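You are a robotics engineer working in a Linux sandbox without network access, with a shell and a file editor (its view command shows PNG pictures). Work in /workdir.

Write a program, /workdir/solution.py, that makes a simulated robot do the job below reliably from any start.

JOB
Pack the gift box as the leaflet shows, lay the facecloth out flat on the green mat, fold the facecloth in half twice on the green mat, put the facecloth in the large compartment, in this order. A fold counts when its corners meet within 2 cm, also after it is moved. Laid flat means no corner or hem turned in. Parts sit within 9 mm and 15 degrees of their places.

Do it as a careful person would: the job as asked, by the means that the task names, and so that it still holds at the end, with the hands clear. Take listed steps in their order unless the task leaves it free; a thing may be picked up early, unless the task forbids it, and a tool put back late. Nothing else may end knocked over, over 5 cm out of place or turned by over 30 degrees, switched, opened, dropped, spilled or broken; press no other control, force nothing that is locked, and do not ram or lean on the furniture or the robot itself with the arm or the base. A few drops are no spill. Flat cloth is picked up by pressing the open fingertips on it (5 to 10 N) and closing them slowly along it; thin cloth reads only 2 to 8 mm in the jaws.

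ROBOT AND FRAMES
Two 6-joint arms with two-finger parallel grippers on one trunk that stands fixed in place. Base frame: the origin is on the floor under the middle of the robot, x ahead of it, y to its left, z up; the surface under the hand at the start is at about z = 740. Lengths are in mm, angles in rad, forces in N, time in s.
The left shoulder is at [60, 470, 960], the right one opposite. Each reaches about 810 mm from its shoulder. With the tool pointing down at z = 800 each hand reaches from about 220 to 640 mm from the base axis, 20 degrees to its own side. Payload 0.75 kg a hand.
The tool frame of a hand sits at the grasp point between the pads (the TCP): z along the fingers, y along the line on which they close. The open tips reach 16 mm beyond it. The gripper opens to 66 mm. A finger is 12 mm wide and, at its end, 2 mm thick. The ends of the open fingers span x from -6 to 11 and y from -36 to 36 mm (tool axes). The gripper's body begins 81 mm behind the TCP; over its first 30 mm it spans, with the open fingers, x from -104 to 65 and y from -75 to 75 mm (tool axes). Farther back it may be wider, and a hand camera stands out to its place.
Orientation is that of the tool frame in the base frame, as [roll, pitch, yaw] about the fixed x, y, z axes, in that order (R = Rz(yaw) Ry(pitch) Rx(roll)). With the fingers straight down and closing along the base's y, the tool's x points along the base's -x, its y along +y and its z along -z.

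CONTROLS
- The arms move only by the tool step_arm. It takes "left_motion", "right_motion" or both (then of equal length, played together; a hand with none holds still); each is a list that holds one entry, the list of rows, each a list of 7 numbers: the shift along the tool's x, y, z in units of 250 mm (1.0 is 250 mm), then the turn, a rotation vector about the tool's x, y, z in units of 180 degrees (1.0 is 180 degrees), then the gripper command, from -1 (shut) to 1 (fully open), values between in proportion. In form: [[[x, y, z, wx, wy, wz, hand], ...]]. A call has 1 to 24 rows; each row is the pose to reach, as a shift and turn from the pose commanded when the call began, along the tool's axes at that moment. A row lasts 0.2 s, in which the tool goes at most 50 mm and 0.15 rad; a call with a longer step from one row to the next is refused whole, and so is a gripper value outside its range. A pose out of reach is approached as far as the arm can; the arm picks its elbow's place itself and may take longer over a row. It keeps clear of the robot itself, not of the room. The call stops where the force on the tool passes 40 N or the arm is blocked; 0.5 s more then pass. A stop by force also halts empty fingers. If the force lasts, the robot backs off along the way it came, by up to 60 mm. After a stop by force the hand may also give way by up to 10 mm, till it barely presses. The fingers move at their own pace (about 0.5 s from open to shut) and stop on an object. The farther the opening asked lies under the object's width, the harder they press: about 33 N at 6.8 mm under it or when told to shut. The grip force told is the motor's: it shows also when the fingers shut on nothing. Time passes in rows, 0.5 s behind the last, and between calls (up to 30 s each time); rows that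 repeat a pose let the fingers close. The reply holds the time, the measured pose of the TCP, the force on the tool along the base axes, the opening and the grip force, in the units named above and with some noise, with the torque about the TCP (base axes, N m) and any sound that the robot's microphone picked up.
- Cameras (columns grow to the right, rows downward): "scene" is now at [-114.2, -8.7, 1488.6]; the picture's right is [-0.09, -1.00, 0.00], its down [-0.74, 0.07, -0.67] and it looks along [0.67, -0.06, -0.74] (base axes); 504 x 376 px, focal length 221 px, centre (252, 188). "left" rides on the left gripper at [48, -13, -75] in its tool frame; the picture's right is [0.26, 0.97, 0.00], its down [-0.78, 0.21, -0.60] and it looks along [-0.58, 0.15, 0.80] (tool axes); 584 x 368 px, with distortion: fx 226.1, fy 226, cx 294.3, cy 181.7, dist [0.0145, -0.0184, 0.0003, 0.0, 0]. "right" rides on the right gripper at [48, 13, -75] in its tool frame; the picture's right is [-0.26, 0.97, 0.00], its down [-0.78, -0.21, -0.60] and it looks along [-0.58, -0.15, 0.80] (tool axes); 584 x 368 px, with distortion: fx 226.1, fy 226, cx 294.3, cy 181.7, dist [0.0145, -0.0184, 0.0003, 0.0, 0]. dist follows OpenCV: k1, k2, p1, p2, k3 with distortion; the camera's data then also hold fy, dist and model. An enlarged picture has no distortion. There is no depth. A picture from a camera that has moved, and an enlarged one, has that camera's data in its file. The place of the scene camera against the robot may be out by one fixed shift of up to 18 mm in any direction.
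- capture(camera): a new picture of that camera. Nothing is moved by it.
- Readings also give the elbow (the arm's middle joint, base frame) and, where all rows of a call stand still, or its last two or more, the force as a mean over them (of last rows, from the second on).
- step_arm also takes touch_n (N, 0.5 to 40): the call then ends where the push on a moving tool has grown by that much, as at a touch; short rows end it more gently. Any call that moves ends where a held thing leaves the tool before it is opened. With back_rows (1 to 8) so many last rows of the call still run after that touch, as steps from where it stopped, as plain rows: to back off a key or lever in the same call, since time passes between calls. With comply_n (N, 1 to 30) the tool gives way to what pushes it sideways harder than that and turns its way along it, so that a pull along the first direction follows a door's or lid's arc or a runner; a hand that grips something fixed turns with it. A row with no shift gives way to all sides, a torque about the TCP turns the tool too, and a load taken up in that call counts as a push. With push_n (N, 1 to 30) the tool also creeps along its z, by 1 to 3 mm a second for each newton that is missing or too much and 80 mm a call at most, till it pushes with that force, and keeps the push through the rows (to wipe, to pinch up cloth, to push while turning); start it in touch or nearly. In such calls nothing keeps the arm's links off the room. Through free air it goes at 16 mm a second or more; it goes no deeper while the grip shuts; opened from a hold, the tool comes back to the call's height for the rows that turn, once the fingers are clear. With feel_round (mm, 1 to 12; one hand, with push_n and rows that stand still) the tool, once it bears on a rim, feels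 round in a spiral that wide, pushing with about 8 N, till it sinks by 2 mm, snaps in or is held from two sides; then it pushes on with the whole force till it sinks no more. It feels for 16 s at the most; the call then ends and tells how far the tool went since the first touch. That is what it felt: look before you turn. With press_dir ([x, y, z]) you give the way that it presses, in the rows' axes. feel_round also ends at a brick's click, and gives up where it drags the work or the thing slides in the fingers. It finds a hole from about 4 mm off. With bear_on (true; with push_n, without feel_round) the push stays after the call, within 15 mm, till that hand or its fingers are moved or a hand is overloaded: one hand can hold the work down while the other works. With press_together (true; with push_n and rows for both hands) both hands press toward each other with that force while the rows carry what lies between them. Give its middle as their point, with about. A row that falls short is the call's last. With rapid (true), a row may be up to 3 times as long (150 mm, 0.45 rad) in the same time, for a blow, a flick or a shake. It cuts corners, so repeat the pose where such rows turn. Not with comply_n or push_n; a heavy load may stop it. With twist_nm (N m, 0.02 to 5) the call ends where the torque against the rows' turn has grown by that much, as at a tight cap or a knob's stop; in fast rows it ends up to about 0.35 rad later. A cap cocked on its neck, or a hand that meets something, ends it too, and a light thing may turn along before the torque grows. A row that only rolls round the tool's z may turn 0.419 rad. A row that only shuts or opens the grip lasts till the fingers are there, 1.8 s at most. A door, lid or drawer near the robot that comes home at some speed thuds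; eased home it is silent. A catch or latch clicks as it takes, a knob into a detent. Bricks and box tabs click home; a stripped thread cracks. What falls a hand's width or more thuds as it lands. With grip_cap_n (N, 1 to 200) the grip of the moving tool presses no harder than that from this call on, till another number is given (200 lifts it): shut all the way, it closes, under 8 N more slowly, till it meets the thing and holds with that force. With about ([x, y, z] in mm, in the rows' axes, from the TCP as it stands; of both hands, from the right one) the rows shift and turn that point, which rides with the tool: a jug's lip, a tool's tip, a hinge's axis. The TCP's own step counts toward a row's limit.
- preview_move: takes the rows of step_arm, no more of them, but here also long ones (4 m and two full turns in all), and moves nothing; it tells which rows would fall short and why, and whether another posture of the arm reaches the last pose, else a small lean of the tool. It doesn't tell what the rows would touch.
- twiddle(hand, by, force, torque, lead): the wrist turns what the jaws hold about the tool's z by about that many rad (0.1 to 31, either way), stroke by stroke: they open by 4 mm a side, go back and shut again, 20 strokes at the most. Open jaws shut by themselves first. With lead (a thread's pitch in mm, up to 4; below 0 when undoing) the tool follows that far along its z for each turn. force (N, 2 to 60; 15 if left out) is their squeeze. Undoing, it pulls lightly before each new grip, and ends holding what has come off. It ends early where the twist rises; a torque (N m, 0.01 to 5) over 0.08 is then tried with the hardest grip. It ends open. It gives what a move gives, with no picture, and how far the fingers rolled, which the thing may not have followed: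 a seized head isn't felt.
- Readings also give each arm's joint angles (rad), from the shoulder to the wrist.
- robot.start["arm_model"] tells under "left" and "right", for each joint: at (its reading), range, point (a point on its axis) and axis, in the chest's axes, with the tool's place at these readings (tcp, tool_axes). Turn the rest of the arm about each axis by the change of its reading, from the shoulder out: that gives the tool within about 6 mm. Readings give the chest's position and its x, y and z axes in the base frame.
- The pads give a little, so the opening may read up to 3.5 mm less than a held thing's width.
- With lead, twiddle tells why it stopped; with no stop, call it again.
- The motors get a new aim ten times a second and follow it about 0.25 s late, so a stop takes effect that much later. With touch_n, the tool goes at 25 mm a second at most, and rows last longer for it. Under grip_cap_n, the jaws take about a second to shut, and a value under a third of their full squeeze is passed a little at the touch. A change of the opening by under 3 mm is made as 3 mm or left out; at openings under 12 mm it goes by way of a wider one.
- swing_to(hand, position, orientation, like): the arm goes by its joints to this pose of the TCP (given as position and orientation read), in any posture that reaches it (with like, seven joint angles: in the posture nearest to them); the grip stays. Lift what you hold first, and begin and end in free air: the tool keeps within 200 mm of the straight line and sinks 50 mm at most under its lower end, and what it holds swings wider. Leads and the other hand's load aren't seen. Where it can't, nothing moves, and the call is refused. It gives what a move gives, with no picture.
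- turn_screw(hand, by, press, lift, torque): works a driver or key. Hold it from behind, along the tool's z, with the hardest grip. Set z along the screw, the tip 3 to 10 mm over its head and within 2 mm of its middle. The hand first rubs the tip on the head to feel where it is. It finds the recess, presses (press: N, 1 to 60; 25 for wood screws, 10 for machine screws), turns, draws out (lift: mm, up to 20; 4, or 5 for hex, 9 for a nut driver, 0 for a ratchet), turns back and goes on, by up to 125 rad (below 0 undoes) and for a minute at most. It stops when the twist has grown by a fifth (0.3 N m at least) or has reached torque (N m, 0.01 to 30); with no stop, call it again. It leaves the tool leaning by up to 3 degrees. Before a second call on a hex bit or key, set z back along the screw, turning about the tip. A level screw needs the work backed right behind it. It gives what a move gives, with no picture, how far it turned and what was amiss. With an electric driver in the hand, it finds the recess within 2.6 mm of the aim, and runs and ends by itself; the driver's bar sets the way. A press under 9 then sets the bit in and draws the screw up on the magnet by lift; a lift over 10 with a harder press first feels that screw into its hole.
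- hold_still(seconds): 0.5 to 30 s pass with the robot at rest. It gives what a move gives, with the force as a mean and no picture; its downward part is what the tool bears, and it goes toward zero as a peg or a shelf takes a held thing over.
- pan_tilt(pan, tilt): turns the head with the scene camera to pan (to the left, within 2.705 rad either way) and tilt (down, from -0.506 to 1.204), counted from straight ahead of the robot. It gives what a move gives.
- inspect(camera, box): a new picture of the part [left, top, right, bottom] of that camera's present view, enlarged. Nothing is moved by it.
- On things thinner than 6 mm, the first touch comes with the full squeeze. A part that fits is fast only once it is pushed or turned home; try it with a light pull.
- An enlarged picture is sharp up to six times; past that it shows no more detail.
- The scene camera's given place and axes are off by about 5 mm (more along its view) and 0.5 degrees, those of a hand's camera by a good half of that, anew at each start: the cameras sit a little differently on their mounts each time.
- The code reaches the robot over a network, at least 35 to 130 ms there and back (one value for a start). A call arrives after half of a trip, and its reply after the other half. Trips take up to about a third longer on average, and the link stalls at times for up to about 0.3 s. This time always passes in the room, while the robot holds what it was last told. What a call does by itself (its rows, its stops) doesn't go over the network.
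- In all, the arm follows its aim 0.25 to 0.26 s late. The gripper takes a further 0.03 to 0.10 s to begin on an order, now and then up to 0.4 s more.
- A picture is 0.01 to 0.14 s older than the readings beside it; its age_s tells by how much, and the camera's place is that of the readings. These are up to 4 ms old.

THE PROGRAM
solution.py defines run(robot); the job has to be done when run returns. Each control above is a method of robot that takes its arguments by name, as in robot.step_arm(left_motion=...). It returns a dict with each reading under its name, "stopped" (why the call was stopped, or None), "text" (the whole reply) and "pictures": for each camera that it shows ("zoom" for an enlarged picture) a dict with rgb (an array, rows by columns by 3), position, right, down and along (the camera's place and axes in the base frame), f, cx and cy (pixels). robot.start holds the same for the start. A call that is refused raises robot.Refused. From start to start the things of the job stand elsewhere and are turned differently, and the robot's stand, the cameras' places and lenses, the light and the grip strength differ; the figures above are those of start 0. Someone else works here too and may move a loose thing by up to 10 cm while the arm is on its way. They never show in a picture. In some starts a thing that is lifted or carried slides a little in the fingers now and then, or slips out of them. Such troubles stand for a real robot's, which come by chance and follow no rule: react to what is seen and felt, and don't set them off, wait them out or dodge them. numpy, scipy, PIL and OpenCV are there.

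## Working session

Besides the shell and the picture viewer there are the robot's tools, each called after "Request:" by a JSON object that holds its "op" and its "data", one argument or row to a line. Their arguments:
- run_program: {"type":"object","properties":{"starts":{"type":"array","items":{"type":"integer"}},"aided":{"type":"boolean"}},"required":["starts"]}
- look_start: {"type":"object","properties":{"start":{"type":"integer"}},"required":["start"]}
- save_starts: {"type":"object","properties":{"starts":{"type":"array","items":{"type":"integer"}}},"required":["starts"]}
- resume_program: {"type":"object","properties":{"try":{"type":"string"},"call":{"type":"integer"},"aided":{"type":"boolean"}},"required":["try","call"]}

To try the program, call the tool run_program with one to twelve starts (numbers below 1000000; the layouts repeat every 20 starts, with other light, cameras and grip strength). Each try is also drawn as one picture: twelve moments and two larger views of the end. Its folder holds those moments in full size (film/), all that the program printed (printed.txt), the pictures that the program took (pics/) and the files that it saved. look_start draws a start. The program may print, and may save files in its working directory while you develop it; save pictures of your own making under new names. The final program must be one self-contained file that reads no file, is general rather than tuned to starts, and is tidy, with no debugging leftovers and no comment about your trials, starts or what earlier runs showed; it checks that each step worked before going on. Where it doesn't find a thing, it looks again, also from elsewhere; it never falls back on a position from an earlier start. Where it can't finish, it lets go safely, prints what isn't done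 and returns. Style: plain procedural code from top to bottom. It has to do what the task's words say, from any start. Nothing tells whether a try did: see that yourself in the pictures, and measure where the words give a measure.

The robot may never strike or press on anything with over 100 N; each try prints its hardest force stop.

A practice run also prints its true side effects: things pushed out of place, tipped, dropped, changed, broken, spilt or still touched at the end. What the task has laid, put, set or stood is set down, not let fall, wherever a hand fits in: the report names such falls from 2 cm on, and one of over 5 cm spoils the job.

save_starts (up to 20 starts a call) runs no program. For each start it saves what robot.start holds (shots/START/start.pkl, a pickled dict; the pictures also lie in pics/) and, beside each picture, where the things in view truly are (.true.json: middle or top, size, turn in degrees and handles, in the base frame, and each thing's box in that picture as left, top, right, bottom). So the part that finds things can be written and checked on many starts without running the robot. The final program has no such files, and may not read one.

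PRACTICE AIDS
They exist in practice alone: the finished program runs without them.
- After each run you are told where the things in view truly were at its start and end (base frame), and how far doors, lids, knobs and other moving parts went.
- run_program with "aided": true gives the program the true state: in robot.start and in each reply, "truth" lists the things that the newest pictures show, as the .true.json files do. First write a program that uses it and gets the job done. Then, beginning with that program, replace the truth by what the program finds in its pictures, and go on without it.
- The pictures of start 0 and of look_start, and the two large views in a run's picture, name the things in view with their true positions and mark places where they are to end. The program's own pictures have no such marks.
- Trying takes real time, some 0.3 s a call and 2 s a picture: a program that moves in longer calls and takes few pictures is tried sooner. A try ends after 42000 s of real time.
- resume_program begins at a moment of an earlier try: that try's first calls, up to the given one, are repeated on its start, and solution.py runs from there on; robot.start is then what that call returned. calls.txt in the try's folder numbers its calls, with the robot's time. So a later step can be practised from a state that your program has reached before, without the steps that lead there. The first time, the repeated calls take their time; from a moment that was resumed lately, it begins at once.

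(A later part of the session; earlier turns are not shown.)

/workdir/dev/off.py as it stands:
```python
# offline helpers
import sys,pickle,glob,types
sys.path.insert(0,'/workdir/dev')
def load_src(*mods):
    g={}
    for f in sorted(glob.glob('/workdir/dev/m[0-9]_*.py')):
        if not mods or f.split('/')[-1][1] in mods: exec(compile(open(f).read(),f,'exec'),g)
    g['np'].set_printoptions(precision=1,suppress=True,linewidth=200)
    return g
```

```bash
cd /workdir/dev; cat m4_goods.py; sed -n '/^def follow/,$p' m2_calib.py; grep -n '^def \|log(' m2_calib.py m3_goodsee.py | cut -c1-140
```

```text
# ---------------------------------------------------------------- packing the goods

PAD = 8.0                                   # the middle of a grip lies this far beyond the TCP
CARTON_GRIP = 12.0                          # N
RIM = BOX_TOP - BOX_FLOOR


def finger_skin(width):
    """Points on the backs of both fingers, in the tool frame."""
    knots = vec(*[(z, *xs, thick) for z, xs, thick in FINGER[::-1]])
    points = []
    for z in np.linspace(knots[0, 0], TIP, 15):
        low, high, thick = (np.interp(z, knots[:, 0], knots[:, k]) for k in (1, 2, 3))
        points += [(x, side * (width / 2 + y), z) for x in (low, (low + high) / 2, high) for y in (thick / 2, thick) for side in (-1, 1)]
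    return np.array(points)


def clearance(points, without=None):
    """How near these points come to the box's walls and cells, and to every good but one."""
    local = seen_from('box', points) - (0, 0, TABLE)
    inside = -distance_to_block(local - (-67.5, 0, 0), vec(97, BOX_WIDE - WALL, 500))
    gaps = [np.maximum(distance_to_block(local, vec(BOX_LONG, BOX_WIDE, BOX_TOP - TABLE)), inside)]
    gaps += [distance_to_good(name, place, points) for name, place in S['goods'].items() if name != without]
    return min(gap.min() for gap in gaps)


def grip_frame(name, side, lean, depth):
    """The tool's frame in a good's frame: closing across this side (0 or 1), leaning, so deep under the top."""
    turn = rot_z(np.pi / 2 * (1 - side)) @ rot_y(-np.radians(lean)) @ DOWN
    return frame(turn, (GOODS[name]['size'][2] / 2 - depth) * UP - PAD * turn[:, 2])


def grip_cost(name, tool, width, lift):
    """What speaks against the right hand's coming down by `lift` to this tool frame, with its fingers so far apart."""
    pose = frame_pose('right', tool)
    if not all(reachable('right', shifted(pose, z * UP)) for z in (-3, lift)):
        return np.inf
    skins = carry(tool, finger_skin(width)), carry(tool, S['skin']['right'])
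    fingers, body = (min(clearance(points, name), points[:, 2].min() - TABLE) for points in skins)
    if fingers < 0.5 or body < 3:
        return np.inf
    q = joints_for('right', pose)
    return 8 * max(0, 7 - fingers) + 2 * max(0, 18 - body) + 5 * abs(q[5]) + 8 * abs(q[3]) + 60 * max(0, 0.75 - q[2])


def hides_foot(name, goal, grip):
    """Whether the gripper's body would hide the foot of a good above this goal from the head camera."""
    foot = carry(goal, (0, 0, -GOODS[name]['size'][2] / 2))
    sight = foot + np.arange(60, 300, 10)[:, None] * unit(S['whole']['scene']['frame'][:3, 3] - foot)
    return distance_to_block(carry(np.linalg.inv(goal @ grip), sight) - (-20, 0, -96), vec(85, 60, 15)).min() < 12


def turned(place, degrees):
    return place @ frame(rot_z(np.radians(degrees)), (0, 0, 0))


def travel_height(load=60.0):
    """The height at which the hand passes over everything, with this much hanging under it."""
    return max([good_corners(name, place)[:, 2].max() for name, place in S['goods'].items()] + [BOX_TOP]) + 25 + load


def rise(pose, height):
    """Waypoints straight up from the pose to this height, as far as the right arm's reach allows."""
    return [within_reach('right', shifted(pose, share * max(0, height - pose[2]) * UP)) for share in (0.33, 0.67, 1)]


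def over_goal(goal, grip, height, back=0.0):
    """The hand pose that holds a good so high over the goal, and so far short of it."""
    return shifted(frame_pose('right', goal @ grip), height * UP - back * heading(S['box'][2]))


def carry_route(name, grip, start, goal):
    """The hand's way with a good from its place, over the other goods, to a spot short of the goal."""
    height = travel_height(GOODS[name]['size'][2] / 2 + grip[2, 3])
    last = within_reach('right', over_goal(goal, grip, RIM + 30, 75 * (seen_from('box', goal[:3, 3])[0] > 0)))
    return rise(frame_pose('right', start @ grip), height) + rise(last, height)[-1:] + [last]


def route_is_reachable(route):
    poses = [a + share * (b - a) for a, b in zip(route, route[1:]) for share in np.linspace(0, 1, 9)]
    return all(joints_for('right', pose) is not None and reachable('right', within_reach('right', pose)) for pose in poses)


def plan_grip(name, goals):
    """The best way to take a good from where it is to one of the goals: (grip, start, goal, width), or None."""
    plans = []
    place = squared(name, S['goods'][name]) if is_can(name) else S['goods'][name]
    starts = [turned(place, angle) for angle in range(0, 360, 15 if is_can(name) else 180)]
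    for side, lean, depth in itertools.product((1,) if is_can(name) else (0, 1), range(-72, 73, 6), (26, 20, 15)):
        grip, width = grip_frame(name, side, lean, depth), GOODS[name]['size'][side]
        if distance_to_good(name, np.eye(4), carry(grip, S['skin']['right'])).min() < 6:
            continue
        picks = [(grip_cost(name, start @ grip, min(66, width + 16), 45), k) for k, start in enumerate(starts) if abs((start @ grip)[2, 1]) < 0.25]
        pick_cost, i = min(picks, default=(np.inf, 0))
        if pick_cost < np.inf:
            put_cost, j = min((grip_cost(name, goal @ grip, width + 5, RIM + 14) + 30 * hides_foot(name, goal, grip), k) for k, goal in enumerate(goals))
            plans.append((pick_cost + put_cost + abs(lean) / 3 + 1.5 * (26 - depth) + width / 3, grip, starts[i], goals[j], width))
    for cost, *plan in sorted(plans, key=lambda plan: plan[0]):
        if cost < np.inf and route_is_reachable(carry_route(name, *plan[:3])):
            return plan
    return None


def cell_goals(name):
    return [cell_frame(name, 90 + angle) for angle in range(0, 360, 15 if is_can(name) else 180)]


def spare_goals(name):
    """Places in the large compartment where a good can be stood to be gripped anew."""
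    return [flat_frame(*in_box(-60, y, BOX_FLOOR + GOODS[name]['size'][2] / 2), yaw) for y in (-45, 0, 45) for yaw in range(0, 360, 30)]


def holds_good(width):
    return abs(opening('right') - width + 1) < 4 and S['reply']['right_finger_force'] > 4


def pick_up(name, grip, start, width):
    """Hover over a good, see that it is still there, and grip it; returns its place, or None."""
    hover = within_reach('right', over_goal(start, grip, 50))
    go('right', rise(hover, travel_height())[-1:] + [hover], 66, step=40, turn=7.5, rest=1)
    view = look('right')
    start = fit_resting(name, start, [view, *S['overview']])[0]
    score = edge_score(name, start[None], [view], [screens(view, name)], 1.5)[0]
    log('hover', name, round(score, 2), gap_text(name, start))
    if score < 0.3:
        del S['goods'][name]
        return None
    go('right', within_reach('right', over_goal(start, grip, 42)), min(66, width + 16))
    settle('right', within=1.5, tries=2)
    if not go('right', over_goal(start, grip, 0), step=12, rest=1) or tool_now('right')[2, 3] > S['aim']['right'][2] + 8:
        return None
    for _ in range(4):
        play({'right': [S['aim']['right']] * 5}, {'right': [0] * 5}, grip_cap_n=200 if is_can(name) else CARTON_GRIP)
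        if S['reply']['right_finger_force'] > 7:
            break
    log('gripped', opening('right'), S['reply']['right_finger_force'])
    return start if holds_good(width) else None


def grip_seen(name, grip):
    """Measure how the good lies in the hand, with the hand's camera and the head's; None if it is not seen there."""
    place = tool_now('right') @ np.linalg.inv(grip)
    views = [look('right'), look_at(good_corners(name, place), 50)]
    views[1]['hand'] = [carry(tool_now('right'), part) for part in (*finger_points(opening('right')), *body_parts())]
    for doubt in (2, 6, 14):
        fitted, score = fit_good(name, place, views, np.r_[doubt, 1.5, doubt, np.radians([1, doubt, 1])], tool_now('right')[:3, :3])
        log('  seen', doubt, round(score, 2), fitted[:3, 3] - place[:3, 3], 'err', gap_text(name, fitted))
        if score > 0.36:
            S['goods'][name] = fitted
            return np.linalg.inv(fitted) @ tool_now('right')
    return None


def set_down(name, grip, goal, width):
    """Line the held good up over the goal and lower it to the box's floor; True once it stands there."""
    for _ in range(3):
        for height in (RIM + 12, RIM + 5):
            before, grip = grip, grip_seen(name, grip)
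            if grip is None or not holds_good(width):
                return False
            go('right', within_reach('right', over_goal(goal, grip, height)), step=15)
            settle('right', within=1, tries=2)
        go('right', over_goal(goal, grip, RIM - 12), step=6, rest=1)
        if tool_now('right')[2, 3] < S['aim']['right'][2] + 5:
            go('right', over_goal(goal, grip, -1.5), step=8, rest=1)
            seen = grip_seen(name, grip)
            gap = (tool_now('right') @ np.linalg.inv(grip if seen is None else seen))[:3, 3] - goal[:3, 3]
            log('  down', gap, tool_now('right')[:3, 3] - S['aim']['right'][:3])
            if norm(gap[:2]) < 8 and gap[2] < 6:
                return True
        go('right', within_reach('right', over_goal(goal, grip, RIM + 15)), step=10)
    return False


def let_good_go(width):
    """Open just enough to come free, and rise."""
    set_jaws({'right': min(66, width + 6)}, grip_cap_n=200)
    go('right', rise(S['aim']['right'], S['aim']['right'][2] + 60), step=15)


def lower_again(name, grip, place):
    """Take a good that is still in the hand back to a place, and lower it until it stands."""
    height = travel_height(GOODS[name]['size'][2] / 2 + grip[2, 3])
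    go('right', rise(S['aim']['right'], height) + rise(over_goal(place, grip, 0), height)[::-1])
    go('right', over_goal(place, grip, -2), step=8, touch_n=10)
    S['goods'][name] = place


def move_good(name):
    """One try at taking a good to its cell, or else to a spot from where it can be; True if it then stands in its cell."""
    plan = plan_grip(name, cell_goals(name)) or plan_grip(name, spare_goals(name))
    if plan is None:
        raise RuntimeError(f'no way was found to grip the {name}')
    grip, start, goal, width = plan
    start = pick_up(name, grip, start, width)
    if start is not None:
        route, box = carry_route(name, grip, start, goal), place_frame(S['box'])
        if go('right', route[0], step=15):
            go('right', route[1:], rest=1)
        if holds_good(width) and follow('box', look_at_box()):
            goal = place_frame(S['box']) @ np.linalg.inv(box) @ goal
            if grip_cost(name, goal @ grip, width + 5, RIM + 5) < np.inf and set_down(name, grip, goal, width):
                S['goods'][name] = goal
                let_good_go(width)
                view = look('right')
                park('right')
                return stands_in_cell(name, [view, look_at_box()])
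        if holds_good(width):
            lower_again(name, grip, start)
    let_good_go(width + 10)
    return False


def pack_goods():
    """Put the goods into their cells in the leaflet's order, looking at all of them afresh before each try."""
    S['goods'], S['packed'] = {}, []
    for name in GOODS:
        for attempt in range(7):
            if survey_goods(name, attempt in (1, 3, 5)):
                near_cell = norm((S['goods'][name] - cell_frame(name))[:3, 3]) < 15
                if near_cell and stands_in_cell(name, S['overview'][:1]) or move_good(name):
                    S['packed'].append(name)
                    break
        else:
            raise RuntimeError(f'the {name} is not in its cell')
def follow(name, view):
    """Fit the mat or the box anew to a view of the head camera, in case it has been moved; False if it is not seen."""
    for place in (S[name], None):
        if place is None:
            view = look_at([S[name] * (1, 1, 0) + (x, y, TABLE) for x in (-280, 280) for y in (-280, 280)], 0)
            place = dict(mat=find_mat, box=find_box)[name](view, S[name], 130)[0]
        for search in (14, 9, 5, 3):
            match = match_landmark(view, name, place, search)
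            place = robust_fit(lambda x: edge_gaps(view, view['frame'], x, match), place, vec(10, 10, 3), search / 4, rounds=3)
        close = np.sum(abs(edge_gaps(view, view['frame'], place, match)) < 0.8)
        log(name, place - S[name], close, len(match[0]))
        if close > max(45, 0.55 * len(match[0])):
            S[name] = place if norm(place - S[name]) > 0.8 else S[name]
            return True
    return False


def within_reach(hand, pose):
    """The pose, drawn toward the shoulder as far as needed for the arm to reach it."""
    pose = np.array(pose, float)
    for _ in range(40):
        if reachable(hand, pose):
            break
        pose[:2] += 10 * unit(S['shoulder'][hand][:2] - pose[:2])
    return pose


def calibrate():
    """Find the mat and the box, then fit the errors of both arms and all cameras to pictures of them."""
    for hand in HANDS:
        pin_command(hand)
    park(*HANDS)
    for pan, tilt in ((-0.1, 0.8), (0.15, 0.9), (-0.3, 0.9)):
        S['reply'] = S['robot'].pan_tilt(pan=pan, tilt=tilt)
        S['mat'], score = find_mat(look('scene'))
        if score > 0.4:
            break
    else:
        raise RuntimeError('the green mat was not found')
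    S['box'] = vec(S['mat'][0], S['mat'][1] - 310, 0)
    views = [look_at(mat_corners(), 35)]
    align_view(views[0], ['mat'], 22)
    adjust(views)
    S['box'], score = find_box(look_at([(200, -450, TABLE), (700, 100, TABLE), (200, 100, TABLE), (700, -450, TABLE)]))
    if score < 0.25:
        raise RuntimeError('the gift box was not found')
    views.append(look_at_box())
    align_view(views[1], ['box'], 14)
    adjust(views)
    stations = {
        'left': [pose_at(on_mat(-120, 0, TABLE + 240), 0), pose_at(on_mat(-170, -90, TABLE + 140), 25),
                 pose_at(on_mat(-190, 90, TABLE + 110), -10, 20, 70), pose_at(on_mat(-60, 140, TABLE + 130), -90),
                 pose_at(on_mat(70, 130, TABLE + 140), -150), pose_at(on_mat(30, -40, TABLE + 170), -45, 25),
                 pose_at(on_mat(-150, 30, TABLE + 380), -20, 10)],
        'right': [pose_at(on_mat(-150, -190, TABLE + 230), 55, 10), pose_at(on_mat(-160, -110, TABLE + 140), 25, 25, 60),
                  pose_at(on_mat(-90, -170, TABLE + 130), 115, 20, 60), pose_at(in_box(10, 0, TABLE + 160), 10, 10),
                  pose_at(in_box(-40, 50, TABLE + 190), -70), pose_at(in_box(-190, -30, TABLE + 190), 15),
                  pose_at(in_box(-30, -190, TABLE + 230), 90)]}
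    for hand in HANDS:
        taken = 0
        for station in stations[hand]:
            station = within_reach(hand, station)
            go(hand, [shifted(S['aim'][hand], max(0, station[2] - S['aim'][hand][2]) * UP), station] if taken else station)
            view = look(hand)
            names = ['mat'] if hand == 'left' or taken == 0 else ['mat', 'box']
            close, found = align_view(view, names, (45, 22, 14, 9)[min(taken, 3)])
            if close > max(50, 0.6 * found):
                views.append(view)
                adjust(views)
                taken += 1
                S['aim'][hand] = frame_pose(hand, tool_now(hand))
        if taken < 4:
            raise RuntimeError(f'the {hand} hand could not be calibrated')
        park(hand)
    for view in views:
        align_view(view, list(view['matches']), 4)
    for name in ('scene', *HANDS):
        tints = np.concatenate([np.diff(log_colour(view), axis=2)[hull_mask(view, mat_corners(-10)) & view['clear']]
                                for view in views if view['name'] == name])
        S['mat_tint'][name] = np.median(tints[tints[:, 0] > np.percentile(tints[:, 0], 40)], axis=0)
    return adjust(views)
m2_calib.py:12:def rectangle(half_x, half_y, z):
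m2_calib.py:18:def place_frame(place):
m2_calib.py:23:def find_mat(view, near=(450, 130), reach=260):
m2_calib.py:31:def find_box(view, near=(450, -170), reach=260):
m2_calib.py:40:def landmark_edges(name, eye):
m2_calib.py:61:def match_landmark(view, name, place, search):
m2_calib.py:70:        level, tint = np.log(profile[..., 0] + 8), profile[..., 1]
m2_calib.py:90:def edge_gaps(view, camera, place, match):
m2_calib.py:95:def robust_fit(gaps, start, doubt, scale, centre=None, rounds=4):
m2_calib.py:107:def align_view(view, names, spread):
m2_calib.py:125:def adjust(views):
m2_calib.py:148:def on_mat(x, y, z=MAT_TOP):
m2_calib.py:152:def in_box(x, y, z=BOX_FLOOR):
m2_calib.py:156:def seen_from(name, points):
m2_calib.py:161:def mat_corners(beyond=0.0, z=MAT_TOP):
m2_calib.py:165:def look_at_box():
m2_calib.py:169:def follow(name, view):
m2_calib.py:179:        log(name, place - S[name], close, len(match[0]))
m2_calib.py:186:def within_reach(hand, pose):
m2_calib.py:196:def calibrate():
m3_goodsee.py:21:def is_can(name):
m3_goodsee.py:25:def cell_frame(name, turn=90.0):
m3_goodsee.py:30:def distance_to_block(local, half):
m3_goodsee.py:35:def distance_to_good(name, place, points):
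m3_goodsee.py:43:def good_corners(name, place):
m3_goodsee.py:49:def good_edges(name, distance):
m3_goodsee.py:65:def edge_field(view, sigma):
m3_goodsee.py:75:def label_colour(view, name):
m3_goodsee.py:84:def screens(view, name):
m3_goodsee.py:96:def in_sight(view, screen, places, points):
m3_goodsee.py:104:def spread_out(places, points):
m3_goodsee.py:108:def edge_score(name, places, views, hiding, sigma):
m3_goodsee.py:126:def good_faces(name):
m3_goodsee.py:139:def gaze_lines(view, places, points):
m3_goodsee.py:144:def colour_score(name, places, views, hiding):
m3_goodsee.py:155:def fit_good(name, place, views, doubt, axes=np.eye(3)):
m3_goodsee.py:176:def grounded(name, place):
m3_goodsee.py:181:def squared(name, place):
m3_goodsee.py:191:def fit_resting(name, place, views):
m3_goodsee.py:199:def resting_places(name, spots, lying):
m3_goodsee.py:211:def resting_score(name, places, edges, views):
m3_goodsee.py:216:def find_good(name, views, spots):
m3_goodsee.py:236:def goods_region():
m3_goodsee.py:241:def table_spots(x_range, y_range):
m3_goodsee.py:245:def sort_cans(names, views):
m3_goodsee.py:254:def other_views():
m3_goodsee.py:265:def survey_goods(wanted, thorough):
m3_goodsee.py:281:                log(' fit', name, round(scores[name], 2), gap_text(name, S['goods'][name]))
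m3_goodsee.py:289:            log(' find', name, round(score, 2), gap_text(name, place))
m3_goodsee.py:300:def stands_in_cell(name, views):
m3_goodsee.py:304:    log(' placed', name, round(score, 2), gap_text(name, place), 'cell', gap_text(name, cell))
```

```bash
cd /workdir; wc -l dev/m*.py
```

```text
   320 dev/m0_core.py
   214 dev/m1_vision.py
   249 dev/m2_calib.py
   305 dev/m3_goodsee.py
   227 dev/m4_goods.py
   239 dev/m5_clothsee.py
   528 dev/m6_cloth.py
    12 dev/mont.py
  2094 total
```

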